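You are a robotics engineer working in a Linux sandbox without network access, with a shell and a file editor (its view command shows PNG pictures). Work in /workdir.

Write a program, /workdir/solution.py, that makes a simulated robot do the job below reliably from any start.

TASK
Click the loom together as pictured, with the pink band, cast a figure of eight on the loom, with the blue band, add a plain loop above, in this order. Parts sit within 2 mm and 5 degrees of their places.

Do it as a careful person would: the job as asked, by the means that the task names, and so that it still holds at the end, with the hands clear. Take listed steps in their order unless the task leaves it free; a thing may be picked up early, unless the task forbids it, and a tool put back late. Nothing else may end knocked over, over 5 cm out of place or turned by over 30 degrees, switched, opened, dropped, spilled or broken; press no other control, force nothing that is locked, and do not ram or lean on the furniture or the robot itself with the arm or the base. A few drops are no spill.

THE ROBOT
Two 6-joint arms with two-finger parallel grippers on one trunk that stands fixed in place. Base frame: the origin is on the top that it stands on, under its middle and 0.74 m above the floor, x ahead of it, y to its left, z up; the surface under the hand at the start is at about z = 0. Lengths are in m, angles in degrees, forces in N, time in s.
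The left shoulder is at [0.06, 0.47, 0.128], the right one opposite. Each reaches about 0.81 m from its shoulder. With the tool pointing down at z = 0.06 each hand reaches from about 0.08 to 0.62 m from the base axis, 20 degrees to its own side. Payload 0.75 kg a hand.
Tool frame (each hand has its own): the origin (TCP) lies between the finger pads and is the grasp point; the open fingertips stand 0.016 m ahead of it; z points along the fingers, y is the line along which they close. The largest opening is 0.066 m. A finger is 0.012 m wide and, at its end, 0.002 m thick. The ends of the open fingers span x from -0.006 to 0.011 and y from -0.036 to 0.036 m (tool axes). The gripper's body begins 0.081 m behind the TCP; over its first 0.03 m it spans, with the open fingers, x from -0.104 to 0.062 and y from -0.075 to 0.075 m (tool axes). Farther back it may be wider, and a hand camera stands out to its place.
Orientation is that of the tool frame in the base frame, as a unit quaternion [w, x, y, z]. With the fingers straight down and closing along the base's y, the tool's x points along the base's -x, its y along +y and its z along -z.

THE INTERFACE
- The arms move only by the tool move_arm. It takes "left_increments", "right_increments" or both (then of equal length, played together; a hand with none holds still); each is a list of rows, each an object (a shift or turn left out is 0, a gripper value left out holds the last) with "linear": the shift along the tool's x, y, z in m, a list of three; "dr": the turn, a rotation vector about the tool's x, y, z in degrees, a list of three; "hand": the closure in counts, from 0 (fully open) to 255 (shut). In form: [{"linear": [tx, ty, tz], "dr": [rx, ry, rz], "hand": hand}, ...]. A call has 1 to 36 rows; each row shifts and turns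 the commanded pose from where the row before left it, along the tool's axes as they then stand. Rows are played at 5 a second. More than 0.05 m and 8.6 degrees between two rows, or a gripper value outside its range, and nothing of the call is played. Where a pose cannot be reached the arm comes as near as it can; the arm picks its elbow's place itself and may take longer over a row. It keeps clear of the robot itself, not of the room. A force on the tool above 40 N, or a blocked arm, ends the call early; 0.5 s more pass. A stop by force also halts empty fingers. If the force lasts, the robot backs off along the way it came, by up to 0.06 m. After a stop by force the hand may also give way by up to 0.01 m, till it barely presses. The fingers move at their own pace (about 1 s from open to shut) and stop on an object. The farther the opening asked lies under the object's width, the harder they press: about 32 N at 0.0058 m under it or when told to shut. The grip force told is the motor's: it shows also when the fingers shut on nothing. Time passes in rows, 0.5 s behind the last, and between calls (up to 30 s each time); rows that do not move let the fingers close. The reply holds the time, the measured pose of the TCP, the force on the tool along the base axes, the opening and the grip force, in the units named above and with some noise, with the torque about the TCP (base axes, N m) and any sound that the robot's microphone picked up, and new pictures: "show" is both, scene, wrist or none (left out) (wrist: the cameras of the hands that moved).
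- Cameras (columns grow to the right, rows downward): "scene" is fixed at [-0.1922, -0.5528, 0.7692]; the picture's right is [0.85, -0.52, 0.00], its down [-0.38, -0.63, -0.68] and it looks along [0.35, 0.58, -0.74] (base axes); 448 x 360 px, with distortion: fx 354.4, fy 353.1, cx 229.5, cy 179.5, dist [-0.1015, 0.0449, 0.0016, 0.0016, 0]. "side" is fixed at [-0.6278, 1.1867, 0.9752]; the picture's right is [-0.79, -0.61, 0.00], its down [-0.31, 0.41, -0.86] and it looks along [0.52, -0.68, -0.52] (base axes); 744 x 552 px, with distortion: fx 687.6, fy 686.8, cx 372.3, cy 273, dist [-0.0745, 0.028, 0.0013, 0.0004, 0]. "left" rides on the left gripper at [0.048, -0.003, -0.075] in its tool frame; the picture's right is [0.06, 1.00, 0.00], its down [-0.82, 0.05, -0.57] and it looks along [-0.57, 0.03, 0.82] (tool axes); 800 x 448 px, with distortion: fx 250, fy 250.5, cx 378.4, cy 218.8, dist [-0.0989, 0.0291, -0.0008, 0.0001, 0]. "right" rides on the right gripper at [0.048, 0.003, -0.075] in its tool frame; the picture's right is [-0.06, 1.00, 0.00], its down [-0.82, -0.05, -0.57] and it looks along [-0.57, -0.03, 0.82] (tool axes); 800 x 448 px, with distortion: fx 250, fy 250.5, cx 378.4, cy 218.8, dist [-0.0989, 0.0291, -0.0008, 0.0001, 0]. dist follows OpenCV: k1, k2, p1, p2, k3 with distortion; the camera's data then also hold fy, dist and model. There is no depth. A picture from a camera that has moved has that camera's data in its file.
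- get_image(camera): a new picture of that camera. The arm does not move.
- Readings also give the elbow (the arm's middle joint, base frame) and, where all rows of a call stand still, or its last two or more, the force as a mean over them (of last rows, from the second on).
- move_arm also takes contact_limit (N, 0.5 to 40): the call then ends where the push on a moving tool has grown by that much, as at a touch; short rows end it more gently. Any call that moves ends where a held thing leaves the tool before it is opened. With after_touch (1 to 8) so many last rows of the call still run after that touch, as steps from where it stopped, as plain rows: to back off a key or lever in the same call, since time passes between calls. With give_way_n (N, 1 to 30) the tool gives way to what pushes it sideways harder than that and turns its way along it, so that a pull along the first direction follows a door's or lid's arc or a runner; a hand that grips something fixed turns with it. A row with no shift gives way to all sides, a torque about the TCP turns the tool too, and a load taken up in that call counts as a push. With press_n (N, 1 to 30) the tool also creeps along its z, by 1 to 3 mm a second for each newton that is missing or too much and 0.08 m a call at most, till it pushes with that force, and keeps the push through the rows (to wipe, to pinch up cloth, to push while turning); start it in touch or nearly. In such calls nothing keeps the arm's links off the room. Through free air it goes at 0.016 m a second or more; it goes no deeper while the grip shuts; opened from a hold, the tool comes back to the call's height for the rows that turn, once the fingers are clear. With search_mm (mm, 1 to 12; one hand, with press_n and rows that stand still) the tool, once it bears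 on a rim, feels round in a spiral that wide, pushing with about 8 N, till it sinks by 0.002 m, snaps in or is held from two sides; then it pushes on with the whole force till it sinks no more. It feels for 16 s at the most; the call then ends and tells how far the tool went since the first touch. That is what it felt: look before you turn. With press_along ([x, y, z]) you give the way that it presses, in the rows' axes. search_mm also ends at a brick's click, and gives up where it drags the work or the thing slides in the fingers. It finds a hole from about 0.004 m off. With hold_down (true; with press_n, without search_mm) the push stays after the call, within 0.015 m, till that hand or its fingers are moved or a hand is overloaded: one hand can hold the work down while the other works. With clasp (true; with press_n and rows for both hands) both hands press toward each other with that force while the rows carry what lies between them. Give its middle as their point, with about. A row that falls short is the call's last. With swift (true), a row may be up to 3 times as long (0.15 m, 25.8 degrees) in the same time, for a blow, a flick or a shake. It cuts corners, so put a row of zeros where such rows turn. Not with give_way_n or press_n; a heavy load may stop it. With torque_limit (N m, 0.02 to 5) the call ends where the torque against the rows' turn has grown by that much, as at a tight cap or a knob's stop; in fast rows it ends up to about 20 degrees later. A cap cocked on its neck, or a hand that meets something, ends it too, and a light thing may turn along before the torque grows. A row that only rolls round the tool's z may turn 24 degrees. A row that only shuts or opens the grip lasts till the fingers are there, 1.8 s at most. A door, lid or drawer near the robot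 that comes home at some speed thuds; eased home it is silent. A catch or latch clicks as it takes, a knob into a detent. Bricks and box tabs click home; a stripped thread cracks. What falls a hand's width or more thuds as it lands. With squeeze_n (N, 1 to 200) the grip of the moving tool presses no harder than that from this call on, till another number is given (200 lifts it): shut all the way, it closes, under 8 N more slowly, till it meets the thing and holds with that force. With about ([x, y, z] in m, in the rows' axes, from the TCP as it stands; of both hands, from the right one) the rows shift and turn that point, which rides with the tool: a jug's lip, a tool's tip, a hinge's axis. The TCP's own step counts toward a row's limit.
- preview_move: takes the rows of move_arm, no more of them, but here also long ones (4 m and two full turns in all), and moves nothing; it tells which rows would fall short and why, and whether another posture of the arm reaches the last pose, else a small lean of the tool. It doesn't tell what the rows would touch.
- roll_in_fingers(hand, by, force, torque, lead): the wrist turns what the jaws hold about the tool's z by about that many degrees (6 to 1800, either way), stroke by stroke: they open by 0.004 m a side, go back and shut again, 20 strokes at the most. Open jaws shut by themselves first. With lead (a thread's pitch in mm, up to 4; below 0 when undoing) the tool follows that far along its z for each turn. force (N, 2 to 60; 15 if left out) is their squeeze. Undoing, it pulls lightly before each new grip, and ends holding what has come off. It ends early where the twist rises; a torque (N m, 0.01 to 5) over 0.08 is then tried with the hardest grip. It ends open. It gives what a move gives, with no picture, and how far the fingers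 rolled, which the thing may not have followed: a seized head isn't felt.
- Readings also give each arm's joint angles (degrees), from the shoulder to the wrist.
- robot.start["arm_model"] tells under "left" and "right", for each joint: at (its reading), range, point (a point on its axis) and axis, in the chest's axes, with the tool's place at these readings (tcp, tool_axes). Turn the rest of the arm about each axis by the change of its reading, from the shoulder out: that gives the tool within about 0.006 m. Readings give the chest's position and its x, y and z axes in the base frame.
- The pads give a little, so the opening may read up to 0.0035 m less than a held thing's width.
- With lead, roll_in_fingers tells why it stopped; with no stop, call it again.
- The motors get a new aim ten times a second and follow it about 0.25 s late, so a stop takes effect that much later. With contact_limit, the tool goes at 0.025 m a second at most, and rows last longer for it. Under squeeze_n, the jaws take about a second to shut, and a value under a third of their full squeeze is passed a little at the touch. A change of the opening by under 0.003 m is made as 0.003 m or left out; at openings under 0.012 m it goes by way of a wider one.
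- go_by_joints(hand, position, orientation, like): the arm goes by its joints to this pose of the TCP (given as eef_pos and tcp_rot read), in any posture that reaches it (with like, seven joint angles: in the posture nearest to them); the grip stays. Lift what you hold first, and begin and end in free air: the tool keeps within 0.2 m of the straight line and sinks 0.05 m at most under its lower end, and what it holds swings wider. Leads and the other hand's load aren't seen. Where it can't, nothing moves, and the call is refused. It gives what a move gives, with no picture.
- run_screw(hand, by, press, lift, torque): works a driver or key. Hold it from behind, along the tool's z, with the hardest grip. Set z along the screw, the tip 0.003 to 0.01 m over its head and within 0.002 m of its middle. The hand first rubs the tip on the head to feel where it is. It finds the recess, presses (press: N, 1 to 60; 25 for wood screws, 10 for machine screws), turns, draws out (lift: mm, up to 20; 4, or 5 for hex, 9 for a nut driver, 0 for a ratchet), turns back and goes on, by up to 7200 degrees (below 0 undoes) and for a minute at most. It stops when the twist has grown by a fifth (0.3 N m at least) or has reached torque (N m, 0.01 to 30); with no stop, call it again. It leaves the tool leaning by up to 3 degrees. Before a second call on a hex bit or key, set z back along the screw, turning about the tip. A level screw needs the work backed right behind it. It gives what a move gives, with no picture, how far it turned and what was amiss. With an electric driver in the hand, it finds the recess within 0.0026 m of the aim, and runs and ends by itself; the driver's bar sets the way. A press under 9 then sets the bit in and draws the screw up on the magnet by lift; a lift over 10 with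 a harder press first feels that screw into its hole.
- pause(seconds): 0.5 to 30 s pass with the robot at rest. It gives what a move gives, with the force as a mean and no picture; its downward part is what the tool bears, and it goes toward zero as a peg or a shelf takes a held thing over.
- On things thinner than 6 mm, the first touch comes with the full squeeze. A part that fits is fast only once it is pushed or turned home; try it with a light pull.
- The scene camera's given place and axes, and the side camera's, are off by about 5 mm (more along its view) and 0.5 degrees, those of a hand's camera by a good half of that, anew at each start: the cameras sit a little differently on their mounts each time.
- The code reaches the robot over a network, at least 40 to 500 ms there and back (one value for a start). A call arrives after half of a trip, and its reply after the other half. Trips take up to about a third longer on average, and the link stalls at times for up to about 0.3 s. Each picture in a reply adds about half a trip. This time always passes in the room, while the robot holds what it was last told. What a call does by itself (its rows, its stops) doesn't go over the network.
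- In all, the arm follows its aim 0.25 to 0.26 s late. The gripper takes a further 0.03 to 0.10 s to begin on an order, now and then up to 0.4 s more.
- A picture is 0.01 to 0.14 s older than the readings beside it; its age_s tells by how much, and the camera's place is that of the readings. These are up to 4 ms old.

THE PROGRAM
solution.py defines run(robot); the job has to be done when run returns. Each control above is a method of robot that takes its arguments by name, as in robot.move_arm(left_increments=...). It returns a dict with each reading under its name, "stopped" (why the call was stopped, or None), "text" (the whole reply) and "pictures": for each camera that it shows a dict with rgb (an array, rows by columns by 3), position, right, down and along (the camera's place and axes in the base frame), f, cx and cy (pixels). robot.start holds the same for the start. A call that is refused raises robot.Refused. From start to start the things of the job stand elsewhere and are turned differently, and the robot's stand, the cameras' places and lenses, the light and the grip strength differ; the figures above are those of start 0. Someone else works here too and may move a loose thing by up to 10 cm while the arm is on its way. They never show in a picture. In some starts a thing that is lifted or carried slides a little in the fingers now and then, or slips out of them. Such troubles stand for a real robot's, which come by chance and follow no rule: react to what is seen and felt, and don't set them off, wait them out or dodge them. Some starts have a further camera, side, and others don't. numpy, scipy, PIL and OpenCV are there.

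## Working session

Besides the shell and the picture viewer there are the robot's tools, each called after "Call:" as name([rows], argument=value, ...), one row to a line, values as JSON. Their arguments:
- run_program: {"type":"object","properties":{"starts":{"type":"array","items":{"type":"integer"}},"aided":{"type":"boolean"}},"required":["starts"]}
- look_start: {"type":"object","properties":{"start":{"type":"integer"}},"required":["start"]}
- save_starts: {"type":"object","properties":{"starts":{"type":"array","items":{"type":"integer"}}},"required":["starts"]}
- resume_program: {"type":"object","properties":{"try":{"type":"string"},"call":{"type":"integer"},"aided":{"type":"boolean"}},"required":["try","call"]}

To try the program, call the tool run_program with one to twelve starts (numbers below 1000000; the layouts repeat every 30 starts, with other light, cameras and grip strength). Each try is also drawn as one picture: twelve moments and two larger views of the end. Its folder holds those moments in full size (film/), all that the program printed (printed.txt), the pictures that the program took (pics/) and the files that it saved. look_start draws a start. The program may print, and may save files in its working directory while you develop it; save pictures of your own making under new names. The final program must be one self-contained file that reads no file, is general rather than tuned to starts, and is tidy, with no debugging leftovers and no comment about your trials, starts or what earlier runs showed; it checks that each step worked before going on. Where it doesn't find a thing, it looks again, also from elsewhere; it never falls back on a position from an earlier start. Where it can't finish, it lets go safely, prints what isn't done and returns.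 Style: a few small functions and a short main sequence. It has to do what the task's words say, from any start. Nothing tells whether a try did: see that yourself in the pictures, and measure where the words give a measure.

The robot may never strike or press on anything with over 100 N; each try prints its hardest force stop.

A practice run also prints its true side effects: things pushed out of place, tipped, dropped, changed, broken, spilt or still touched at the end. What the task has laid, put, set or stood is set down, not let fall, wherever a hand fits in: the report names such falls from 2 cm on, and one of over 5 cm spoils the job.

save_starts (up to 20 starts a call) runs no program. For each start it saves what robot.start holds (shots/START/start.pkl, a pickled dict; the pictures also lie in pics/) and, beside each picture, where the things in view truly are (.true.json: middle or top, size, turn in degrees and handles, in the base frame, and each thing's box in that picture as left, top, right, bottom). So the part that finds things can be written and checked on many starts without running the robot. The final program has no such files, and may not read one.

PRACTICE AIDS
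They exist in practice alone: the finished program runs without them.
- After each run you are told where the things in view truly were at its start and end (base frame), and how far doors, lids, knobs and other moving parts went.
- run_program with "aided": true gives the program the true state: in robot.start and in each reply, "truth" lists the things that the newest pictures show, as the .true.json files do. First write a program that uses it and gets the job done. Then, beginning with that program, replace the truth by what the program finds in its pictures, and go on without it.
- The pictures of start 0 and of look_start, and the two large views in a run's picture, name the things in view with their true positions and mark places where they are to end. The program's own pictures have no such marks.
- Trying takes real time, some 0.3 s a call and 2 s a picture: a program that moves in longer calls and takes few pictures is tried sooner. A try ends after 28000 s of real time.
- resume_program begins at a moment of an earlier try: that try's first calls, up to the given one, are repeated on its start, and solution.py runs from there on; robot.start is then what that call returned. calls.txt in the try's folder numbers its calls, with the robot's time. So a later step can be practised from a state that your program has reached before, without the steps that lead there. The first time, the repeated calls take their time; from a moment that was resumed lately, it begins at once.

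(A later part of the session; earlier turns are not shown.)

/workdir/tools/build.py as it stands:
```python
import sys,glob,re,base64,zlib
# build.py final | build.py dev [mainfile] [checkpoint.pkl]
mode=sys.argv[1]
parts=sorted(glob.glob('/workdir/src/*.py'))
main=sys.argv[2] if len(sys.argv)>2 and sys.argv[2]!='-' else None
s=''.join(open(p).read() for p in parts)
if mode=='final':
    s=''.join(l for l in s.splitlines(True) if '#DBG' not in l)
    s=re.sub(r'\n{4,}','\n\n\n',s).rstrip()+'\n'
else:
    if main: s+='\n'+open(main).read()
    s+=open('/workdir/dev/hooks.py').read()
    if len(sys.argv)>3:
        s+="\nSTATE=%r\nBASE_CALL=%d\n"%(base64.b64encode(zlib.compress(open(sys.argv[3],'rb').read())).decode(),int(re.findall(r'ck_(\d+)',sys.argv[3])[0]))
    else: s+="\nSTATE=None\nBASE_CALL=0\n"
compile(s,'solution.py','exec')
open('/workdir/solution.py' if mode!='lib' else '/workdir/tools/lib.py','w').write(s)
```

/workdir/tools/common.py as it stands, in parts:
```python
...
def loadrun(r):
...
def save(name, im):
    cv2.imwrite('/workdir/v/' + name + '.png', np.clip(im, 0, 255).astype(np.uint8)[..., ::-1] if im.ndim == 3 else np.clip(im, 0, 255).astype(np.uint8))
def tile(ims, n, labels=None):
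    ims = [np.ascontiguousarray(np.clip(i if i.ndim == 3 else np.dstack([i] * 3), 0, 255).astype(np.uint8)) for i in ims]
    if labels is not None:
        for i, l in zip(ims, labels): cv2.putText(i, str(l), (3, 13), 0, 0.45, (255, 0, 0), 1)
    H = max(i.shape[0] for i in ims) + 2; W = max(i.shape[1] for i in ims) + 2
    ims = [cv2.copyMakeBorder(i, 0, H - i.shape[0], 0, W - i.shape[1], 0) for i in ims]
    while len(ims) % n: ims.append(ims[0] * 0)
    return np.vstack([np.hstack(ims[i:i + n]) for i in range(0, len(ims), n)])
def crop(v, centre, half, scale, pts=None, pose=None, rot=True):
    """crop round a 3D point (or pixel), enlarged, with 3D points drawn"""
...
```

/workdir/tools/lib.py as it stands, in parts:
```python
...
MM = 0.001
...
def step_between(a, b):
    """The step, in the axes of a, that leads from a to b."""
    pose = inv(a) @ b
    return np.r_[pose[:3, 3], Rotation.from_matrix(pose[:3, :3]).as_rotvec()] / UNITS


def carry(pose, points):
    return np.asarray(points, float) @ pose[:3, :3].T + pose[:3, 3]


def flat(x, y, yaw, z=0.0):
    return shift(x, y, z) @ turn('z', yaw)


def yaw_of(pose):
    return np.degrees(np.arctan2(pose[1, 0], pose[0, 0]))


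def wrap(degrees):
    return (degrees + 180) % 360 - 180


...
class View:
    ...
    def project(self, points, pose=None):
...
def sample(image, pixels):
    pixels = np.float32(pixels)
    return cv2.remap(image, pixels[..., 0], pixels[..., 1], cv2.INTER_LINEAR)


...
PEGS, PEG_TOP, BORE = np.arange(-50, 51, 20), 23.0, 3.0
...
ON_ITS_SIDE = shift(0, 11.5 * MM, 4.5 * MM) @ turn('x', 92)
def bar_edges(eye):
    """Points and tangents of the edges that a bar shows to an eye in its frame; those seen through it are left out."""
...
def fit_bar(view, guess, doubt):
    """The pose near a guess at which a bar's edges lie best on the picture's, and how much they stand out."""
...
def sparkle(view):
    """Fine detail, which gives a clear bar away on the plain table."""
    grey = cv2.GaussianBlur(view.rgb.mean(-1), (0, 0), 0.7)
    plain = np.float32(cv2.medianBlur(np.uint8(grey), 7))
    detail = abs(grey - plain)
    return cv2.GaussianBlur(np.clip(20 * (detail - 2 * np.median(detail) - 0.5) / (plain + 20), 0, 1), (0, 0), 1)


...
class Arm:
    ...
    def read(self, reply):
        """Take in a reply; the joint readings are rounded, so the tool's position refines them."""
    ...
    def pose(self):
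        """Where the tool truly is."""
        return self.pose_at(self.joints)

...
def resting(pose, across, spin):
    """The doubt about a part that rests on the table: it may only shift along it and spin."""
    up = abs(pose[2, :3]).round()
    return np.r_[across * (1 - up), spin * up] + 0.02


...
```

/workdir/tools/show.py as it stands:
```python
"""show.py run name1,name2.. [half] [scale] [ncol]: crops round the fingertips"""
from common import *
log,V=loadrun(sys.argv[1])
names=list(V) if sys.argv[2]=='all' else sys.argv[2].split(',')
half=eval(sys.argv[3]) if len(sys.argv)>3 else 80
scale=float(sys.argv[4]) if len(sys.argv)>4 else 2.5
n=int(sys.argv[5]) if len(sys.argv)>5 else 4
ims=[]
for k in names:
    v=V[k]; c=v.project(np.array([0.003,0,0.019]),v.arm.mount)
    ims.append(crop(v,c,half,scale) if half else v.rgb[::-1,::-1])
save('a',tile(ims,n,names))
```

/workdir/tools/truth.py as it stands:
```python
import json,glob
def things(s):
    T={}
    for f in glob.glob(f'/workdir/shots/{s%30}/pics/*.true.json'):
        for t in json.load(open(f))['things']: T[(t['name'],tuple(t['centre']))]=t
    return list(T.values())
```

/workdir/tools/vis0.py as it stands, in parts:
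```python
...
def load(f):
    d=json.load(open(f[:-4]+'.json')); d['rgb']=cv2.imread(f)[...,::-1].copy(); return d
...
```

```bash
cd /workdir; grep -n 'peg bar\|TROUBLE\|hint\|gripped\|down\|located\|in hand\|seated\|across' runs/047_start15/dbg.txt | sed -n '28,130p' | cut -c1-170
```

```text
78:  seated True r24 259 [-0.04  0.49  0.19  1.7   0.89  0.23]
81:  located r25 214 [ 0.79 -0.21 -0.   -0.    0.    0.73]
82:  down 5 [-1.2  -0.26 -0.99] [-0.2   0.23  0.08] [-1.7 -0.7  1.4]
83:  gripped 0.0129 [ 1.14  0.88  0.87 -0.18  0.27  0.11] [0.62 0.9  1.33]
85:  in hand r26 118 [-0.16  0.15 -0.33 -0.07  0.88 -0.19] 0.0129
92:  seated True r27 229 [-0.07  0.42  0.28 -0.69  1.16 -0.62]
93:  ck before peg bar 1 404
94:peg bar 2 left [283.45 193.24] -> [256. 132.] 90.0 tilt 47.0 J3 138.0 454
95:  located l24 0.375 [-0.5  -0.01  2.26 -0.01 -0.16 -0.01]
96:  down 3 [ 0.48 -0.46  0.59] [ 0.11 -0.09 -0.21] [-0.2  2.   2.6]
97:  gripped 0.0241 [-1.22 -1.39 -0.18  0.34 -0.23 -0.29] [-0.12 -0.44 -0.32]
98:  in hand l25 0.487 [-0.07 -1.79 -2.05 -1.    0.48  0.13] 0.0241
100:  ck put down 483
101:peg bar 1 left [256.31 131.39] -> [203.72  79.56] -90.0 tilt 0.0 J3 109.0 502
102:  located l26 0.186 [-0.36  1.2  -0.   -0.01  0.   -0.62]
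103:  down 3 [-0.49  0.73 -1.28] [-0.2  -0.12 -0.11] [-0.7  1.8  0.8]
104:  gripped 0.0078 [-0.62  0.92  1.08 -0.36 -0.09 -0.04] [-0.05 -0.53 -0.22]
106:  in hand l27 0.25 [-0.04 -0.14 -0.88  0.51  1.29 -0.07] 0.0078
109:  in hand l28 0.282 [ 0.3   0.01 -0.82  0.17 -0.43 -0.06] 0.0078
117:  seated True l29 0.287 [-0.03  0.1  -1.64  0.14  0.05 -0.15]
118:  ck before peg bar 2 542
119:peg bar 2 left [243.81 394.47] -> [256.   4.] 90.0 tilt 47.0 J3 128.0 579
120:  located l30 0.401 [ 0.17  0.    0.93 -0.   -0.08  0.01]
121:  down 5 [ 0.01 -0.09  0.67] [-0.07 -0.2   0.07] [-1.6  0.   4.5]
122:  gripped 0.0241 [-0.57  0.25 -0.38 -0.08 -0.2   0.09] [1.48 0.63 0.99]
123:  in hand l31 0.377 [ 0.32 -0.68 -1.31  0.41 -0.1  -0.35] 0.0241
125:  ck put down 604
126:peg bar 1 right [255.57   6.04] -> [203.68 -40.44] -90.0 tilt 0.0 J3 74.0 632
127:  located r28 0.263 [ 0.2   1.12 -0.01  0.01  0.01 -0.65]
128:  down 3 [-1.13 -2.2  -1.4 ] [ 0.29 -0.98 -0.14] [-1.7 -5.   0.2]
129:  down 6 [ 0.45 -0.1   0.52] [0.08 0.02 0.17] [-0.6 -1.7  1.8]
130:  gripped 0.0078 [-0.28  0.67 -0.52 -0.   -0.03  0.13] [ 0.09 -0.22 -0.15]
132:  in hand r29 0.268 [ 0.28 -0.17 -1.29 -0.26 -1.08  0.98] 0.0078
140:  seated True r30 0.256 [ 0.02 -0.22 -1.38  0.04 -0.44 -0.13]
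141:  ck before peg bar 3 673
142:peg bar 3 left [136.11 -61.68] -> [100.5  20. ] 90.0 tilt 0.0 J3 64.0 698
143:  located l32 0.076 None
144:  across [('l33', 0.125), ('l34', 0.273)] [array([-0.19, -0.  , -2.55])]
145:  down 0 [ 0.13 -0.46  7.56] [ 0.1   0.11 -0.  ] [-0.9 -2.7 11.4]
146:  down 1 [ 0.72 -1.45  7.88] [-0.55 -0.13 -0.03] [-0.6 -0.5  7.4]
147:  down 1 [ 0.64 -1.37  7.75] [-0.44  0.23  0.02] [ 0.2 -0.2  7.2]
148:  gripped 0.0 [ 0.67  1.01 -8.07 -0.36  0.32  0.26] [ 0.29 -1.18  1.  ]
149:TROUBLE 727 a peg bar was missed 0.0339 [120.49 -63.1   54.59] 
153:  hint [126. -68.] -84 (array([125.46, -67.48,   4.08]), -86, array([-0.  ,  1.  , -0.03]))
154:  ck put down 753
155:peg bar 3 left [ 30.83 178.96] -> [100.5 100. ] 90.0 tilt 0.0 J3 127.0 780
156:  located l35 0.137 [-0.17 -0.    1.   -0.01  0.43  0.  ]
157:  down 3 [ 0.58 -0.08 -0.03] [0.04 0.03 0.07] [0.5 2.1 0.4]
158:  gripped 0.0235 [ 0.1   0.87 -0.21 -0.04 -0.    0.13] [-0.36 -1.35 -0.26]
159:  in hand l36 0.158 [ 0.27 -1.73 -0.19 -3.29  0.87  0.45] 0.0235
161:  ck put down 804
162:peg bar 2 left [ 99.62 101.36] -> [ 96. 100.] -60.0 tilt 42.0 J3 104.0 830
163:  located l37 0.071 None
164:  across [('l38', 0.235), ('l39', 0.234)] [array([-1.08, -0.  ,  0.32]), array([-0.37, -0.  , -1.7 ])]
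165:  down 3 [ 0.35 -1.19  1.99] [ 0.2  -0.13  0.48] [-0.9  3.6  4.2]
166:  gripped 0.0238 [ 1.17 -1.68 -2.03  0.24 -0.16  0.35] [-0.73  1.07 -0.05]
167:  in hand l40 0.252 [ 0.59 -0.89  0.49  0.3   0.2   0.61] 0.0238
169:  ck put down 869
170:peg bar 1 left [ 96.43 100.71] -> [170.32  79.57] -90.0 tilt 0.0 J3 113.0 871
171:  located l41 0.206 [-1.46  0.19 -0.   -0.    0.01 -1.05]
172:  down 4 [-0.19 -0.11 -0.44] [ 0.09 -0.01  0.15] [-1.  -3.2  0. ]
173:  gripped 0.0078 [ 0.21 -0.1   0.4   0.09 -0.03  0.15] [ 0.02  0.09 -0.34]
175:  in hand l42 0.245 [ 0.14 -0.06 -0.97 -0.18  0.89 -0.03] 0.0078
178:  in hand l43 0.264 [ 0.53  0.32 -0.8  -0.06 -0.28 -0.04] 0.0078
185:  seated True l44 0.279 [ 0.25  0.1  -1.53  0.16 -0.14 -0.07]
186:  ck before peg bar 4 911
187:peg bar 3 left [136.92 -66.61] -> [100.5 -60. ] 90.0 tilt 0.0 J3 62.0 926
188:  located l45 0.103 None
189:  across [('l46', 0.331), ('l47', 0.197)] [array([0.08, 0.  , 0.51]), array([ 0.26,  0.01, -1.91])]
190:  down 2 [0.34 0.68 0.26] [-0.07  0.06 -0.03] [ 0.6 -6.6 -0.8]
191:  gripped 0.0241 [-0.38  0.68  0.21  0.03  0.05 -0.03] [ 0.43 -2.38  0.32]
192:  in hand l48 0.247 [ 0.18 -1.36  0.72 -0.84  1.54  0.08] 0.0241
194:  ck put down 961
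195:peg bar 2 right [100.43 -59.66] -> [ 96. -60.] -120.0 tilt 42.0 J3 94.0 976
196:  located r35 0.049 None
197:  across [('r36', 0.231), ('r37', 0.121)] [array([-0.04,  0.01, -0.13])]
198:  down 7 [ 0.17 -0.52  0.43] [0.   0.08 0.34] [-1.2 -1.4  1.4]
199:  gripped 0.0241 [ 0.14 -0.54 -0.44  0.05  0.    0.38] [-0.36 -0.53 -0.02]
201:TROUBLE 1009 the right arm was stopped (stopped in row 7 (right hand): the held thing left the tool; the commanded pose is now the measured one) 0.0154 [104.29 -65.28
209:  hint [ 68. -46.] -108 (array([ 82.59, -48.41,   4.07]), 72, array([ 0.  ,  1.  , -0.03]))
210:  ck put down 1030
211:peg bar 2 right [ 71.66 -44.86] -> [ 96. -76.] -60.0 tilt 42.0 J3 111.0 1045
212:  located r42 0.025 None
213:  across [('r43', 0.017), ('r44', 0.2)] [array([ 0.32, -0.01, -0.01])]
214:  down 4 [ 1.27 -0.24  0.59] [ 0.17 -0.11 -0.13] [-0.7 -2.7  0.9]
215:  gripped 0.0 [-0.53  0.23 -1.57  0.23 -0.3  -0.26] [-0.13 -0.06 -0.47]
216:TROUBLE 1073 a peg bar was missed 0.0339 [ 92.4  -70.8   44.09] 
220:  hint [ 66. -46.] -108 (array([ 69.42, -43.72,   4.19]), -108, array([-0.  ,  1.  , -0.03]))
221:  ck put down 1095
222:peg bar 3 left [ 80.33 -47.32] -> [ 100.5 -108. ] -90.0 tilt 15.0 J3 58.0 1108
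223:  located l49 0.008 None
224:  across [('l50', 0.228), ('l51', 0.039)] [array([-1.35,  0.01, -0.3 ])]
225:  down 7 [ 0.27 -0.21  0.54] [ 0.01 -0.01 -0.21] [-0.6  1.7  2.9]
226:  gripped 0.0241 [ 0.3  -0.45  0.38  0.15  0.03 -0.13] [ 0.5  -3.72  3.  ]
227:  in hand l52 0.054 None 0.0241
228:  in hand l52 0.101 None 0.0241
230:  ck put down 1154
231:peg bar 2 right [ 100.65 -109.56] -> [ 112. -108.] -60.0 tilt 42.0 J3 106.0 1169
232:  located r49 0.086 None
233:  across [('r50', 0.322), ('r51', 0.192)] [array([0.35, 0.01, 0.42]), array([0.42, 0.  , 2.87])]
234:  down 4 [0.45 0.77 1.05] [-0.03 -0.07 -0.23] [-1.3 -1.7  4.4]
235:  gripped 0.0241 [ 0.21  0.79 -1.22  0.06 -0.18 -0.23] [-0.74 -1.53  0.37]
236:  in hand r52 0.195 [-1.19  0.51 -0.07 -2.43 -1.33 -1.28] 0.0241
```

```bash
cd /workdir; grep -n 'peg bar\|TROUBLE\|hint\|recognise\|gripped\|down\|located\|across' runs/047_start16/dbg.txt | sed -n '10,22p;42,75p' | cut -c1-170; cd tools; python -c "
from truth import *
for t in things(16):
    print(t['name'],t['centre'],t.get('turn'))
"
```

```text
13:  recognise ['l15', 'l16'] [[0.27, 0.37], [0.21, 0.3], [0.21, 0.29], [0.08, 0.23], [0.08, 0.23]]
14:  hint [298. 262.] -164 (array([299.04, 262.15,   4.1 ]), -167, array([-0.  ,  1.  , -0.03]))
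15:  recognise ['l17', 'l18'] [[0.26, 0.27], [0.12, 0.23], [0.17, 0.22], [0.09, 0.2], [0.07, 0.2]]
16:  hint [ 88. 190.] 140 (array([ 87.63, 189.23,   4.13]), 140, array([-0.  ,  1.  , -0.03]))
17:  recognise ['l19', 'l20'] [[0.21, 0.06], [0.11, 0.02], [0.17, 0.06], [0.13, 0.22], [0.13, 0.2]]
18:  hint [ 16. 104.] 160 (array([17.32, 90.03, 11.5 ]), 161, array([-0., -0.,  1.]))
19:  recognise ['l21', 'l22'] [[0.22, 0.31], [0.09, 0.27], [0.15, 0.26], [0.11, 0.22], [0.11, 0.16]]
20:  hint [328. 140.] 100 (array([332.24, 136.4 ,   3.98]), 101, array([ 0.  ,  1.  , -0.03]))
24:  located r17 248 [-0.2  -0.6  -0.    0.    0.    0.52]
25:  down 6 [-0.24  0.35  0.58] [-0.23  0.22 -0.01] [ 0.1 -0.2  1.1]
26:  gripped 0.0129 [ 0.31 -0.17 -0.33 -0.11  0.19 -0.01] [ 0.07  0.86 -0.14]
29:  ck put down 257
31:  located l23 221 [-0.42 -0.2  -0.01  0.    0.   -0.46]
117:  located l28 0.234 [-0.55  0.55 -0.01  0.01  0.   -0.55]
118:  down 3 [-0.88  0.73  0.07] [0.64 0.29 0.04] [-0.3  1.4  2.2]
119:  gripped 0.0078 [ 0.48 -0.98 -0.17  0.59  0.38  0.03] [ 0.87 -1.11 -0.08]
129:  ck before peg bar 2 536
130:peg bar 2 left [ 80.21 180.45] -> [208. -28.] -90.0 tilt 47.0 J3 148.0 567
131:  located l31 0.384 [-0.92 -0.01  2.82 -0.01  0.17 -0.  ]
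132:  down 5 [-0.09 -0.23  0.42] [-0.09 -0.22  0.11] [0.  1.9 2.3]
133:  gripped 0.0242 [-0.33 -0.45 -0.45  0.06 -0.18  0.11] [ 0.78 -0.21 -0.34]
136:  ck put down 597
137:peg bar 1 right [207.43 -26.78] -> [293.6  -88.85] -90.0 tilt 0.0 J3 87.0 603
138:  located r28 0.22 [ 1.96  0.7   0.    0.    0.01 -0.29]
139:  down 4 [ 0.31 -0.04 -0.3 ] [ 0.07  0.08 -0.1 ] [-0.9 -3.5  0.2]
140:  gripped 0.0078 [-0.61 -0.6   0.55  0.13 -0.11 -0.09] [0.78 2.34 0.73]
151:  ck before peg bar 3 637
152:peg bar 2 left [17.32 90.03] -> [208.  36.] -90.0 tilt 45.0 J3 146.0 663
153:  located l33 0.154 [ 5.22  3.4  -0.   -0.01  0.    3.43]
154:  down 4 [ 1.03 -0.85  0.43] [-0.06  0.08  0.09] [-0.2  1.8  1.5]
155:  gripped 0.0 [ 2.92 -2.89  0.23  0.32  0.37  0.18] [ 0.21 -0.66 -0.36]
156:TROUBLE 678 a peg bar was missed 0.0339 [31.94 97.94 58.21] 
159:  recognise ['l36', 'l37'] [[0.21, 0.07], [0.13, 0.0], [0.17, 0.07], [0.12, 0.22], [0.12, 0.2]]
160:  hint [ 20. 102.] 160 (array([ 9.85, 91.82, 11.5 ]), 162, array([-0., -0.,  1.]))
161:  ck put down 700
162:peg bar 2 left [ 9.85 91.82] -> [208.  36.] -90.0 tilt 45.0 J3 145.0 722
163:  located l38 0.096 None
164:  across [('l39', 0.201), ('l40', 0.02)] [array([ 1.75, -0.18,  0.  ])]
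165:  down 7 [ 0.63 -0.44 -0.22] [ 0.07  0.06 -0.58] [0.7 2.6 3.5]
166:  gripped 0.0 [ 1.25 -1.21 -0.14  0.24  0.24 -0.88] [ 0.27 -0.6   0.06]
167:TROUBLE 754 a peg bar was missed 0.0339 [35.68 95.49 54.97] 
170:  recognise ['l43', 'l44'] [[0.21, 0.03], [0.13, 0.03], [0.16, 0.05], [0.11, 0.21], [0.11, 0.04]]
171:  hint [ 16. 104.] 160 (array([ 6.47, 93.33, 11.49]), 162, array([ 0., -0.,  1.]))
172:  ck put down 776
173:peg bar 2 left [ 6.47 93.33] -> [208.  36.] 90.0 tilt 50.0 J3 149.0 796
174:  located l45 0.072 None
175:  across [('l46', 0.202), ('l47', 0.023)] [array([ 1.19, -0.44,  0.  ])]
cross piece [0.239, -0.378, 0.005] None
cross piece [0.201, -0.092, 0.005] None
cross piece [0.075, -0.14, 0.005] None
cross piece [0.338, -0.208, 0.005] None
peg bar [0.026, 0.102, 0.004] None
peg bar [0.342, 0.136, 0.004] None
peg bar [0.308, 0.261, 0.004] None
peg bar [0.099, 0.191, 0.004] None
loom board [0.285, -0.03, 0.009] None
leaflet [0.556, 0.153, 0.133] None
cast-on chart [0.549, -0.25, 0.089] None
```

```bash
cd /workdir/tools; cat common.py; python show.py 047_start16 l19,l20,l36,l37 0 1 2
```

```text
import sys, pickle, glob, json, os
sys.path.insert(0, '/workdir/tools')
import numpy as np, cv2
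import lib
from lib import *
np.set_printoptions(precision=2, suppress=True, linewidth=200)
def rundir(r):
    return '/workdir/runs/' + r if os.path.isdir('/workdir/runs/' + r) else sorted(glob.glob('/workdir/runs/%s*' % r))[-1]
def loadrun(r):
    d = rundir(r)
    log = pickle.load(open(d + '/log.pkl', 'rb'))
    pics = {s[0]: [f for f in sorted(glob.glob(d + '/pics/*_%s.png' % s), key=lambda f: int(os.path.basename(f).split('_')[0])) if not os.path.basename(f).startswith('000_')] for s in ('left', 'right')}
    for k in pics:
        n = sum(st['name'][0] == k for st in log['views'])
        if log['views'] and len(pics[k]) > n and log.get('resumed', True): pics[k] = pics[k][len(pics[k]) - max([int(st['name'][1:]) for st in log['views'] if st['name'][0] == k] or [0]):]
    views = {}
    for st in log['views']:
        v = View.__new__(View); v.__dict__.update(st)
        a = Arm.__new__(Arm); a.__dict__.update(st['arm']); v.arm = a
        v.file = pics[v.name[0]][int(v.name[1:]) - 1]
        v.picture = cv2.imread(v.file)[..., ::-1].copy()
        views[v.name] = v
    return log, views
def loadck(r, n=None):
    d = rundir(r)
    fs = sorted(glob.glob(d + '/ck_*.pkl'), key=lambda f: int(f.split('_')[-1][:-4]))
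    st = pickle.load(open(fs[-1] if n is None else (d + '/ck_%d.pkl' % n if n > 20 else fs[n]), 'rb'))
    sc = Scene.__new__(Scene); sc.loose = []; sc.seated = []; sc.__dict__.update(unpack(st['rest']) if 'fixed' in st['rest'] else st['rest']); sc.arms = []
    for x in st['arms']:
        a = Arm.__new__(Arm); a.__dict__.update(x); sc.arms.append(a)
    sc.__dict__.setdefault('failed', []); sc.middle = sc.board[1, 3]
    return sc
def ortho(v, frame, x0, x1, y0, y1, z, res, pose=None):
    X, Y = np.meshgrid(np.arange(x1, x0, -res), np.arange(y1, y0, -res), indexing='ij')
    uv = np.float32(v.project(carry(frame, np.stack([X, Y, X * 0 + z], -1)), pose))
    return cv2.remap(v.rgb, uv[..., 0], uv[..., 1], cv2.INTER_CUBIC)
def save(name, im):
    cv2.imwrite('/workdir/v/' + name + '.png', np.clip(im, 0, 255).astype(np.uint8)[..., ::-1] if im.ndim == 3 else np.clip(im, 0, 255).astype(np.uint8))
def tile(ims, n, labels=None):
    ims = [np.ascontiguousarray(np.clip(i if i.ndim == 3 else np.dstack([i] * 3), 0, 255).astype(np.uint8)) for i in ims]
    if labels is not None:
        for i, l in zip(ims, labels): cv2.putText(i, str(l), (3, 13), 0, 0.45, (255, 0, 0), 1)
    H = max(i.shape[0] for i in ims) + 2; W = max(i.shape[1] for i in ims) + 2
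    ims = [cv2.copyMakeBorder(i, 0, H - i.shape[0], 0, W - i.shape[1], 0) for i in ims]
    while len(ims) % n: ims.append(ims[0] * 0)
    return np.vstack([np.hstack(ims[i:i + n]) for i in range(0, len(ims), n)])
def crop(v, centre, half, scale, pts=None, pose=None, rot=True):
    """crop round a 3D point (or pixel), enlarged, with 3D points drawn"""
    c = v.project(np.array(centre, float), pose) if len(centre) == 3 else np.array(centre, float)
    hx, hy = (half, half) if np.isscalar(half) else half
    M = np.array([[scale, 0, (hx - c[0]) * scale], [0, scale, (hy - c[1]) * scale]], float)
    im = np.clip(cv2.warpAffine(v.rgb, M, (int(2 * hx * scale), int(2 * hy * scale)), flags=cv2.INTER_CUBIC), 0, 255).astype(np.uint8)
    if pts is not None:
        for p in v.project(np.array(pts, float), pose):
            q = M @ np.r_[p, 1]; cv2.circle(im, (int(round(q[0] * 16)), int(round(q[1] * 16))), 16, (0, 255, 0), -1, cv2.LINE_AA, 4)
    return np.ascontiguousarray(im[::-1, ::-1]) if rot else im
def recal(r):
    """re-run the calibration of a run offline; gives scene and views sharing its arms"""
    log, V = loadrun(r); sc = loadck(r, 0)
    for a in sc.arms:
        a.offsets = np.zeros(6); a.stand = np.eye(4)
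    A = {a.side: a for a in sc.arms}
    for v in V.values(): v.arm = A[v.arm.side]
    n = max(i for i, v in enumerate(V.values()) if v.name in [s[0] for s in log['extra']['sights']])
    views = list(V.values())[:n + 1]
    for v in V.values(): v.pose = v.arm.pose_at(v.joints) @ v.arm.mount
    sc.calibrate(views)
    for v in V.values(): v.pose = v.arm.pose_at(v.joints) @ v.arm.mount
    return log, V, sc, views
RUNS = ['013_start0'] + ['014_start%d' % i for i in (1, 3, 9, 12, 14, 17, 21, 25)]
def cached(r):
    f = '/workdir/v/cal_%s.pkl' % r
    if not os.path.exists(f):
        log, V, sc, views = recal(r)
        pickle.dump((log, V, sc, views), open(f, 'wb'))
    log, V, sc, views = pickle.load(open(f, 'rb'))
    for v in V.values(): v.picture = v.__dict__.pop('rgb') if 'rgb' in v.__dict__ else v.picture
    sc.loose = []; sc.seated = []; sc.failed = []; sc.middle = sc.board[1, 3]
    return log, V, sc, views
```

View /workdir/v/a.png

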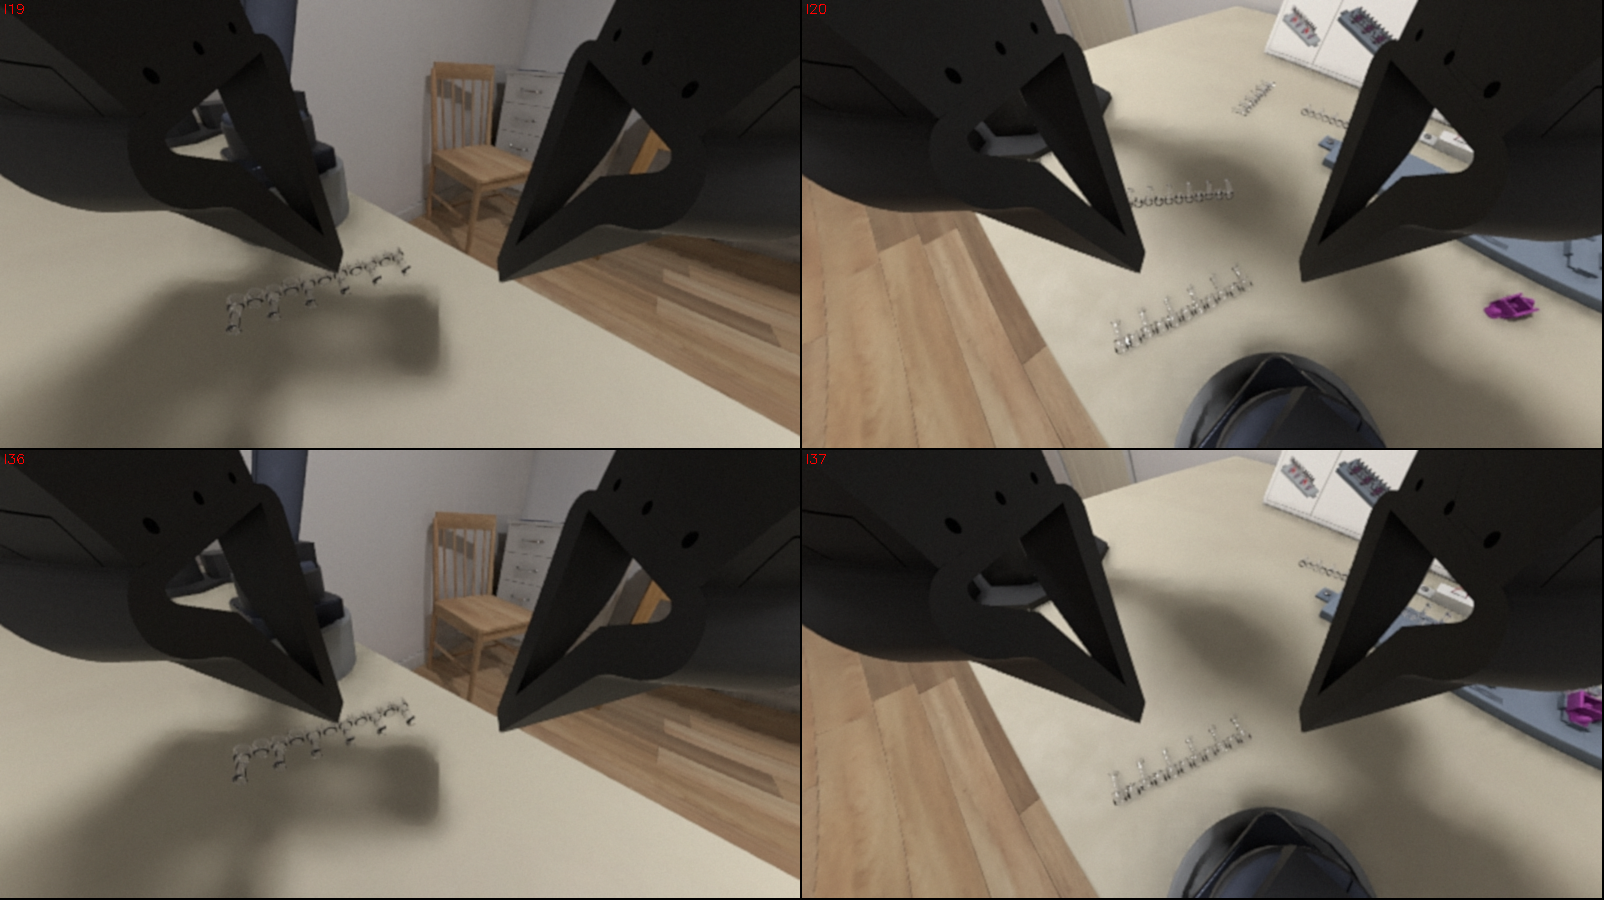

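```bash
cd /workdir; python tools/build.py lib; cd tools; cat > t80.py <<'E'
from common import *
log,V=loadrun('047_start16')
place=flat(0.016,0.104,160)
ims=[];lab=[]
for n in ('l19','l20','l37'):
    v=V[n]; print(n,v.pose[:3,3]*1e3,v.joints)
    for aside,yaw,rest in ((0,0,ON_ITS_SIDE),(7,0,np.eye(4))):
        g=place@flat(0,aside*MM,yaw)@rest
        for d in ((5,3),(9,5)):
            p,c=fit_bar(v,g,resting(g,*d))
            print(aside,d,round(c,2),step_between(g,p))
        p,c=fit_bar(v,g,resting(g,5,3))
        pts,_=bar_edges(inv(p)[:3]@v.pose[:,3])
        ims.append(crop(v,place[:3,3],(110,60),3.5,carry(p,pts[::3])));lab.append('%s %.2f'%(n,c))
save('a',tile(ims,2,lab))
E
python t80.py
```

```text
l19 [ 55.21 213.47 116.16] [ 91.28  -6.62 134.47  23.7   37.49 -66.5 ]
0 (5, 3) 0.21 [-1.86 -0.    0.07 -0.    0.72  0.  ]
0 (9, 5) 0.21 [-1.91 -0.01  0.15  0.    0.39  0.  ]
7 (5, 3) 0.13 [-0.05 -7.93  0.   -0.01 -0.    3.25]
7 (9, 5) 0.13 [ 0.03 -8.04  0.   -0.   -0.    3.64]
l20 [ -7.6   38.27 185.54] [ 94.8   11.03  98.98   0.1   66.47 133.6 ]
0 (5, 3) 0.06 [-7.69 -0.   -4.16  0.01  0.87 -0.  ]
0 (9, 5) 0.07 [-7.72 -0.   -4.24 -0.01  1.18 -0.01]
7 (5, 3) 0.22 [-6.02  5.67  0.   -0.01  0.    1.39]
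7 (9, 5) 0.22 [-5.93  5.64  0.   -0.01  0.    1.87]
l37 [ -4.05  38.18 186.66] [ 94.35  10.79  99.1   -0.12  66.21 133.2 ]
0 (5, 3) 0.06 [-0.69  0.01 -4.38  0.    1.24  0.  ]
0 (9, 5) 0.07 [-10.41  -0.    -4.01   0.     1.56  -0.  ]
7 (5, 3) 0.22 [-8.52  6.03  0.   -0.   -0.    2.06]
7 (9, 5) 0.22 [-8.54  6.01 -0.    0.01  0.    2.04]
```

View /workdir/v/a.png

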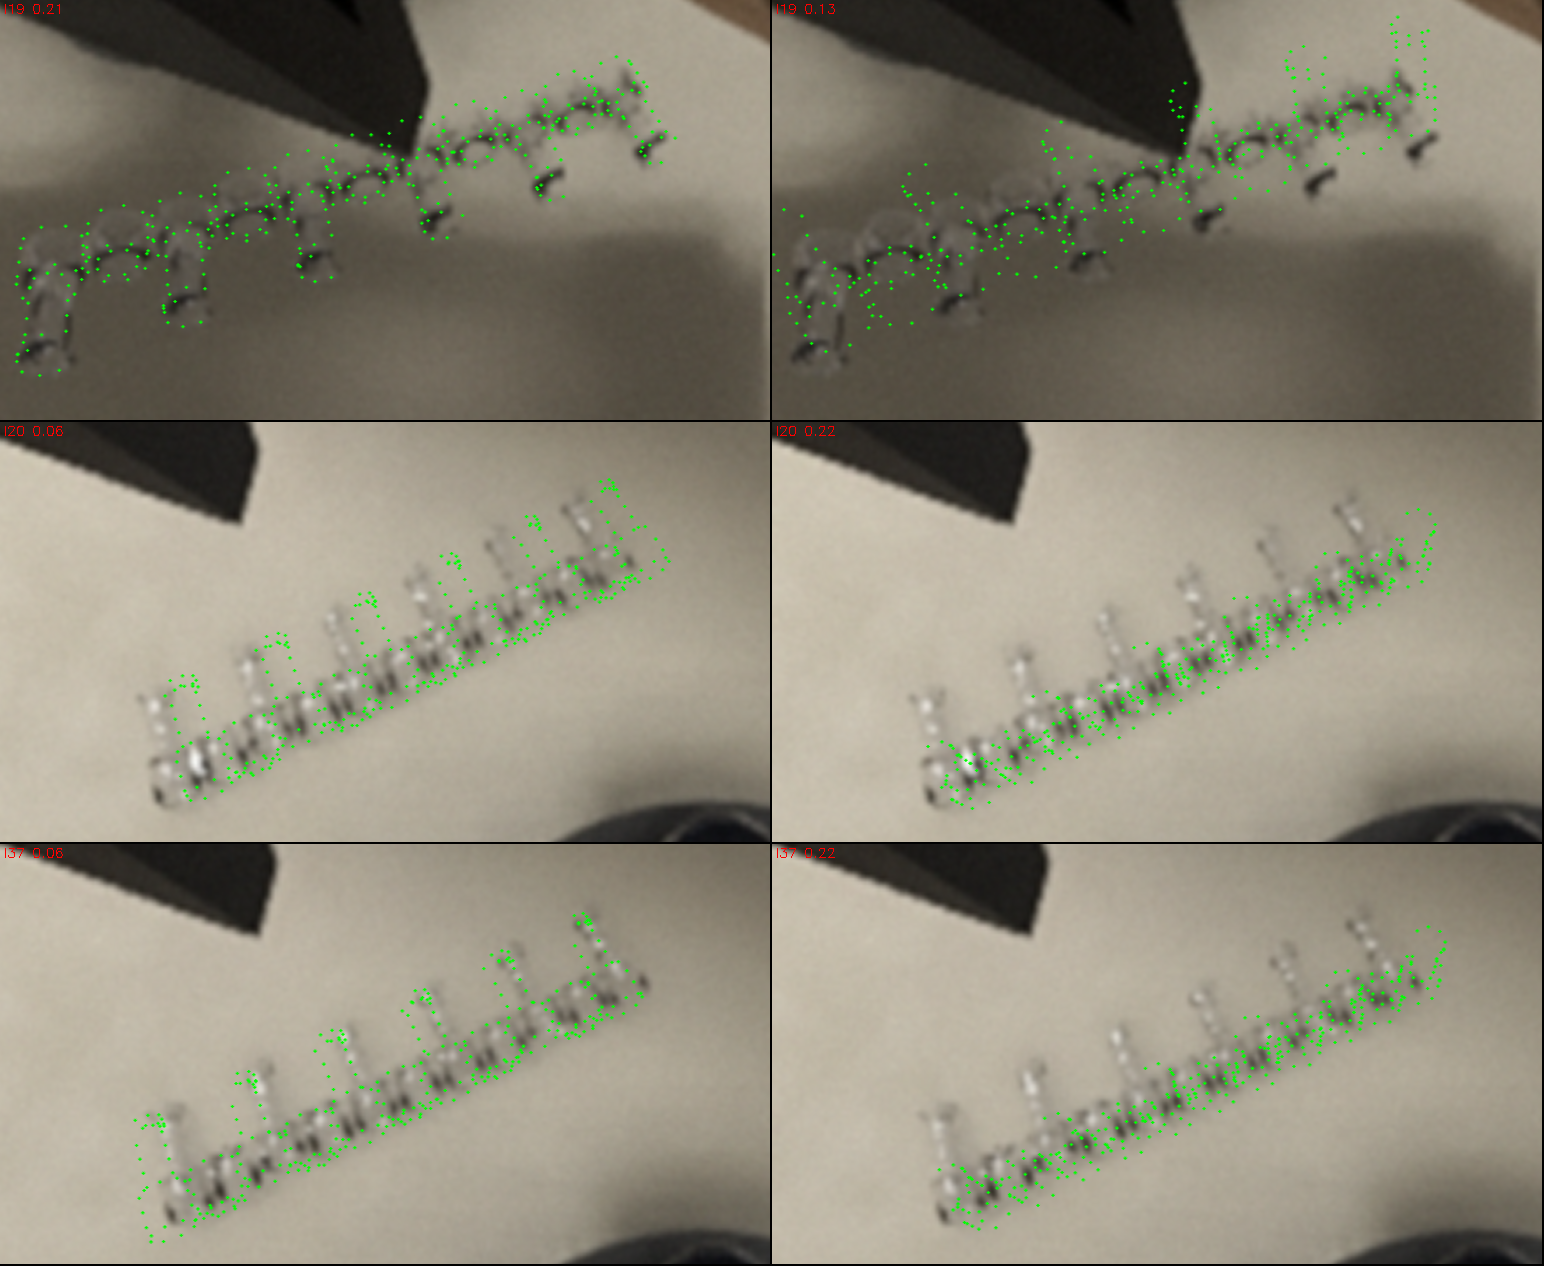

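```bash
cd /workdir/tools; cat > t81.py <<'E'
from common import *
import re,ast
out=[]
for d in sorted(glob.glob('/workdir/runs/04[2-7]_*')):
    try: L=open(d+'/dbg.txt').read().split('\n'); log,V=loadrun(os.path.basename(d))
    except Exception as e: continue
    for i,l in enumerate(L):
        m=re.match(r"  recognise (\[.*?\]) (\[\[.*\]\])",l)
        if not m: continue
        names,sc=ast.literal_eval(m[1]),ast.literal_eval(m[2])
        if len(sc)!=5 or not names: continue
        h=re.match(r"  hint \[(.*?)\] (-?\d+) (.*)",L[i+1])
        xy=np.array(h[1].split(),float)*MM; place=flat(*xy,float(h[2]))
        vs=[V[n] for n in names]
        T=[t for n,tt in log['truth'] if abs(n-vs[-1].call)<8 for t in tt if t['name']=='peg bar']
        near=min(T,key=lambda t:norm(np.array(t['centre'][:2])-xy),default=None)
        for v in vs:
            for k in ('grain','free'): v.__dict__.pop(k,None)
        out.append(dict(run=os.path.basename(d),names=names,views=vs,place=place,truth=near,scores=sc,res=h[3]))
print(len(out)); print(out[0]['truth'])
pickle.dump(out,open('/workdir/v/recog.pkl','wb'))
for o in out:
    t=o['truth']; s=np.array(o['scores']).sum(1)
    dist=None if t is None else round(norm(np.array(t['centre'][:2])-o['place'][:2,3])/MM)
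    if t is None or dist>16 or t['centre'][2]>0.006 or s.argmax()>0 or s[0]-np.sort(s)[-2]<0.07: print(o['run'],o['names'],dist,t and t['centre'][2],s,o['res'][:4])
E
python t81.py; ls -la /workdir/v/recog.pkl
```

```text
108
{'name': 'peg bar', 'centre': [0.09, 0.2, 0.004], 'size': [0.109, 0.009, 0.023], 'yaw': 172.0, 'tilt': 92, 'foot_top_z': [-0.001, 0.009]}
046_start11 ['l15', 'l16'] 4 0.004 [0.25 0.2  0.2  0.07 0.08] (arr
046_start11 ['l28', 'l29'] 2 0.004 [0.48 0.31 0.41 0.23 0.23] (arr
046_start13 ['l15', 'l16'] 5 0.004 [0.   0.01 0.   0.   0.  ] None
046_start13 ['l23', 'l24'] 268 0.004 [0.02 0.02 0.02 0.02 0.01] None
046_start13 ['r15', 'r16'] 379 0.004 [0.03 0.02 0.04 0.06 0.05] None
046_start13 ['l25'] 124 0.004 [0.02 0.06 0.02 0.01 0.05] None
046_start17 ['l15', 'l16'] 2 0.004 [0.27 0.21 0.18 0.22 0.18] (arr
046_start17 ['r15', 'l17'] 3 0.004 [0.34 0.25 0.25 0.29 0.29] (arr
046_start17 ['l18', 'l19'] 1 0.004 [0.34 0.19 0.23 0.37 0.2 ] (arr
046_start17 ['l20', 'l21'] 1 0.004 [0.28 0.22 0.21 0.22 0.18] (arr
046_start17 ['r35', 'r36'] 5 0.011 [0.14 0.19 0.2  0.49 0.48] (arr
046_start8 ['l19', 'l20'] 5 0.004 [0.31 0.24 0.16 0.26 0.22] (arr
046_start8 ['r15'] 722 0.004 [0.06 0.09 0.01 0.07 0.06] None
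046_start9 ['l21', 'l22'] 56 0.004 [0.35 0.11 0.25 0.17 0.09] (arr
047_start12 ['r15', 'r16'] 7 0.004 [0.25 0.15 0.2  0.2  0.19] (arr
047_start15 ['r40', 'r41'] 4 0.005 [0.28 0.25 0.28 0.23 0.23] (arr
047_start15 ['r47', 'r48'] 2 0.005 [0.28 0.26 0.26 0.23 0.23] (arr
047_start16 ['l19', 'l20'] 10 0.004 [0.27 0.13 0.23 0.35 0.33] (arr
047_start16 ['l36', 'l37'] 8 0.005 [0.28 0.13 0.24 0.34 0.32] (arr
047_start16 ['l43', 'l44'] 9 0.005 [0.24 0.16 0.21 0.32 0.15] (arr
047_start16 ['l50', 'l51'] 10 0.005 [0.27 0.14 0.23 0.32 0.3 ] (arr
047_start16 ['l57'] 497 0.005 [0.03 0.03 0.01 0.05 0.03] None
047_start16 ['l58', 'l59'] 10 0.005 [0.26 0.15 0.22 0.34 0.33] (arr
047_start16 ['l65', 'l66'] 9 0.005 [0.29 0.24 0.26 0.35 0.33] (arr
047_start16 ['l78'] 494 0.005 [0.02 0.02 0.01 0.03 0.03] None
047_start16 ['l79', 'l80'] 9 0.005 [0.26 0.15 0.23 0.32 0.29] (arr
047_start16 ['l86', 'l87'] 10 0.005 [0.27 0.2  0.21 0.32 0.13] (arr
-rw-r--r-- 1 agent agent 228178916 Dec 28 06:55 /workdir/v/recog.pkl
```

```bash
cd /workdir/tools; cat > t82.py <<'E'
from common import *
import time
D=pickle.load(open('/workdir/v/recog.pkl','rb'))
H=((0, 0, ON_ITS_SIDE), (0, 180, ON_ITS_SIDE), (14, 180, ON_ITS_SIDE), (7, 0, np.eye(4)), (-4, 0, np.eye(4)))
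t0=time.time()
for o in D:
    G=[o['place'] @ flat(0, a * MM, yaw) @ rest for a,yaw,rest in H]
    o['fits']=[[fit_bar(v,g,resting(g,5,3)) for v in o['views']] for g in G]
    for v in o['views']: v.__dict__.pop('grain',0); v.__dict__.pop('free',0)
pickle.dump(D,open('/workdir/v/recog.pkl','wb')); print(time.time()-t0)
E
python t82.py
```

```text
260.4625949859619
```

```bash
cd /workdir/tools; cat > t83.py <<'E'
from common import *
D=pickle.load(open('/workdir/v/recog.pkl','rb'))
AX=np.array([[x+dx,0,z] for x in PEGS for dx in (-2,0,2) for z in np.arange(13,23.1,1.25)])*MM
def pegs(v,S,pose,off=0):
    def at(dx):
        px=v.project(carry(pose,AX+[dx*MM,0,0]))[None]
        f=sample(v.free,px)[0]; s=sample(S,px)[0]
        return (s*f).reshape(6,-1).mean(1), f.reshape(6,-1).mean(1)
    a,fa=at(off); l,fl=at(off-10); r,fr=at(off+10)
    return a,(l+r)/2,np.minimum(fa,np.minimum(fl,fr))
R=[]
for o in D:
    t=o['truth']
    real=t is not None and norm(np.array(t['centre'][:2])-o['place'][:2,3])<0.02
    F=np.zeros((5,len(o['views']),6))
    for j,v in enumerate(o['views']):
        S=np.float32(sparkle(v))
        for i in range(5):
            p,c=o['fits'][i][j]
            a,b,w=pegs(v,S,p); W=max(w.sum(),2)
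            F[i,j]=c,((a-b)*w).sum()/W,((a-b)*w).sum()/(((a+b)*w).sum()+0.1*W),0,0,0
            other=o['fits'][i][len(o['views'])-1-j][0]
            d=inv(p)[:3,:3]@(other-p)[:3,3]/MM; F[i,j,3:5]=abs(d[0]),norm(d[1:])
        v.__dict__.pop('grain',0); v.__dict__.pop('free',0)
    if real:
        if t['centre'][2]>0.008: ok=[False]*3+[True]*2
        else: ok=[abs(wrap(yaw_of(o['fits'][i][0][0])-t['yaw']))<30 for i in range(3)]+[False]*2
    else: ok=[False]*5
    R.append((o['run'],o['names'],real,np.array(ok),F,t))
pickle.dump(R,open('/workdir/v/recog2.pkl','wb'))
E
python t83.py; cat > t84.py <<'E'
import pickle,numpy as np
np.set_printoptions(precision=2, suppress=True, linewidth=200)
R=pickle.load(open('/workdir/v/recog2.pkl','rb'))
def test(name,f,show=0):
    M=[]
    for run,names,real,ok,F,t in R:
        s=f(F)
        if real and ok.any(): M.append((s[ok].max()-s[~ok].max(),s[ok].max(),run,names,s,F))
    M.sort(key=lambda m:m[0]); m=np.array([x[0] for x in M]); g=np.array([x[1] for x in M])
    print(name,'margins',m[:12],'med',np.median(m).round(2),'true min',np.sort(g)[:4],'false',np.sort([f(r[4]).max() for r in R if not r[2]])[::-1][:4])
    for x in M[:show]: print(x[2],x[3],x[4],'\n',x[5].transpose(2,1,0)[:5].reshape(5,-1))
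test('c',lambda F:F[...,0].sum(1))
test('spark',lambda F:F[...,1].sum(1))
test('rel',lambda F:F[...,2].sum(1),3)
test('c+rel',lambda F:(F[...,0]+0.3*F[...,2]).sum(1))
test('c+rel-d',lambda F:(F[...,0]+0.3*F[...,2]-0.01*np.clip(F[...,4]-3,0,12)).sum(1),3)
print([(r[0],r[1],r[5]['yaw'],r[5]['tilt']) for r in R if r[2] and not r[3][0]])
E
python t84.py
```

```text
c margins [-0.11 -0.09 -0.09 -0.08 -0.07 -0.06 -0.06 -0.06 -0.05 -0.05 -0.02 -0.  ] med 0.12 true min [0.01 0.24 0.25 0.26] false [0.35 0.09 0.06 0.06]
spark margins [-0.9  -0.72  0.    0.22  0.23  0.32  0.32  0.37  0.4   0.4   0.41  0.42] med 0.63 true min [-0.01 -0.01  0.    0.29] false [0.15 0.08 0.06 0.05]
rel margins [-1.58 -1.58  0.    0.11  0.68  0.73  0.73  0.77  0.83  0.93  0.95  0.95] med 1.24 true min [-0.08 -0.05  0.    0.26] false [0.33 0.28 0.2  0.16]
047_start12 ['l27', 'l28'] [ 1.51 -0.08 -0.08 -0.17 -0.17] 
 [[ 0.25  0.21  0.21  0.1   0.09  0.3   0.25  0.24  0.2   0.2 ]
 [ 0.58 -0.01 -0.01  0.01  0.01  0.31 -0.   -0.   -0.06 -0.06]
 [ 0.8  -0.08 -0.07  0.03  0.03  0.7  -0.   -0.   -0.2  -0.2 ]
 [ 0.35  0.4   0.53  1.56  1.46  0.34  0.39  0.49  1.69  1.55]
 [ 2.12  1.36  2.54 10.23 10.55  2.12  1.37  2.55 10.21 10.54]]
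046_start6 ['l34', 'l35'] [ 1.53 -0.06 -0.05 -0.11 -0.01] 
 [[ 0.21  0.16  0.16  0.08  0.07  0.34  0.28  0.28  0.21  0.18]
 [ 0.43 -0.   -0.    0.    0.01  0.28 -0.01 -0.01 -0.08 -0.  ]
 [ 0.8  -0.01 -0.01  0.01  0.01  0.72 -0.05 -0.05 -0.12 -0.01]
 [ 0.55  0.28  0.46 10.09  9.97  0.54  0.28  0.46 10.11 11.14]
 [ 1.78  0.15  1.    9.27 16.62  1.78  0.15  1.    9.25 15.86]]
046_start13 ['l15', 'l16'] [ 0.   -0.04 -0.01 -0.    0.  ] 
 [[ 0.    0.01  0.    0.    0.    0.    0.    0.    0.    0.  ]
 [ 0.   -0.   -0.    0.   -0.    0.   -0.    0.   -0.    0.  ]
 [ 0.   -0.02 -0.02  0.01 -0.    0.   -0.02  0.01 -0.01  0.  ]
 [36.68 22.71 40.26 26.26  2.   36.69 22.68 40.27 26.2   2.08]
 [ 6.94  2.63  2.43  4.52  3.12  6.92  2.84  2.32  4.84  3.06]]
c+rel margins [-0.59 -0.56 -0.03  0.    0.22  0.24  0.24  0.28  0.3   0.32  0.32  0.33] med 0.54 true min [0.01 0.35 0.43 0.44] false [0.39 0.14 0.11 0.11]
c+rel-d margins [-0.59 -0.56 -0.08  0.15  0.27  0.29  0.31  0.33  0.36  0.37  0.41  0.41] med 0.56 true min [-0.07  0.33  0.43  0.44] false [0.39 0.11 0.08 0.07]
046_start6 ['l34', 'l35'] [1.02 0.43 0.42 0.13 0.01] 
 [[ 0.21  0.16  0.16  0.08  0.07  0.34  0.28  0.28  0.21  0.18]
 [ 0.43 -0.   -0.    0.    0.01  0.28 -0.01 -0.01 -0.08 -0.  ]
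 [ 0.8  -0.01 -0.01  0.01  0.01  0.72 -0.05 -0.05 -0.12 -0.01]
 [ 0.55  0.28  0.46 10.09  9.97  0.54  0.28  0.46 10.11 11.14]
 [ 1.78  0.15  1.    9.27 16.62  1.78  0.15  1.    9.25 15.86]]
047_start12 ['l27', 'l28'] [1.   0.44 0.42 0.11 0.09] 
 [[ 0.25  0.21  0.21  0.1   0.09  0.3   0.25  0.24  0.2   0.2 ]
 [ 0.58 -0.01 -0.01  0.01  0.01  0.31 -0.   -0.   -0.06 -0.06]
 [ 0.8  -0.08 -0.07  0.03  0.03  0.7  -0.   -0.   -0.2  -0.2 ]
 [ 0.35  0.4   0.53  1.56  1.46  0.34  0.39  0.49  1.69  1.55]
 [ 2.12  1.36  2.54 10.23 10.55  2.12  1.37  2.55 10.21 10.54]]
046_start13 ['l15', 'l16'] [-0.07 -0.    0.   -0.03  0.  ] 
 [[ 0.    0.01  0.    0.    0.    0.    0.    0.    0.    0.  ]
 [ 0.   -0.   -0.    0.   -0.    0.   -0.    0.   -0.    0.  ]
 [ 0.   -0.02 -0.02  0.01 -0.    0.   -0.02  0.01 -0.01  0.  ]
 [36.68 22.71 40.26 26.26  2.   36.69 22.68 40.27 26.2   2.08]
 [ 6.94  2.63  2.43  4.52  3.12  6.92  2.84  2.32  4.84  3.06]]
[('046_start17', ['r35', 'r36'], -90.0, 0), ('046_start6', ['l34', 'l35'], -77.0, 92), ('047_start12', ['l27', 'l28'], -100.0, 92)]
```

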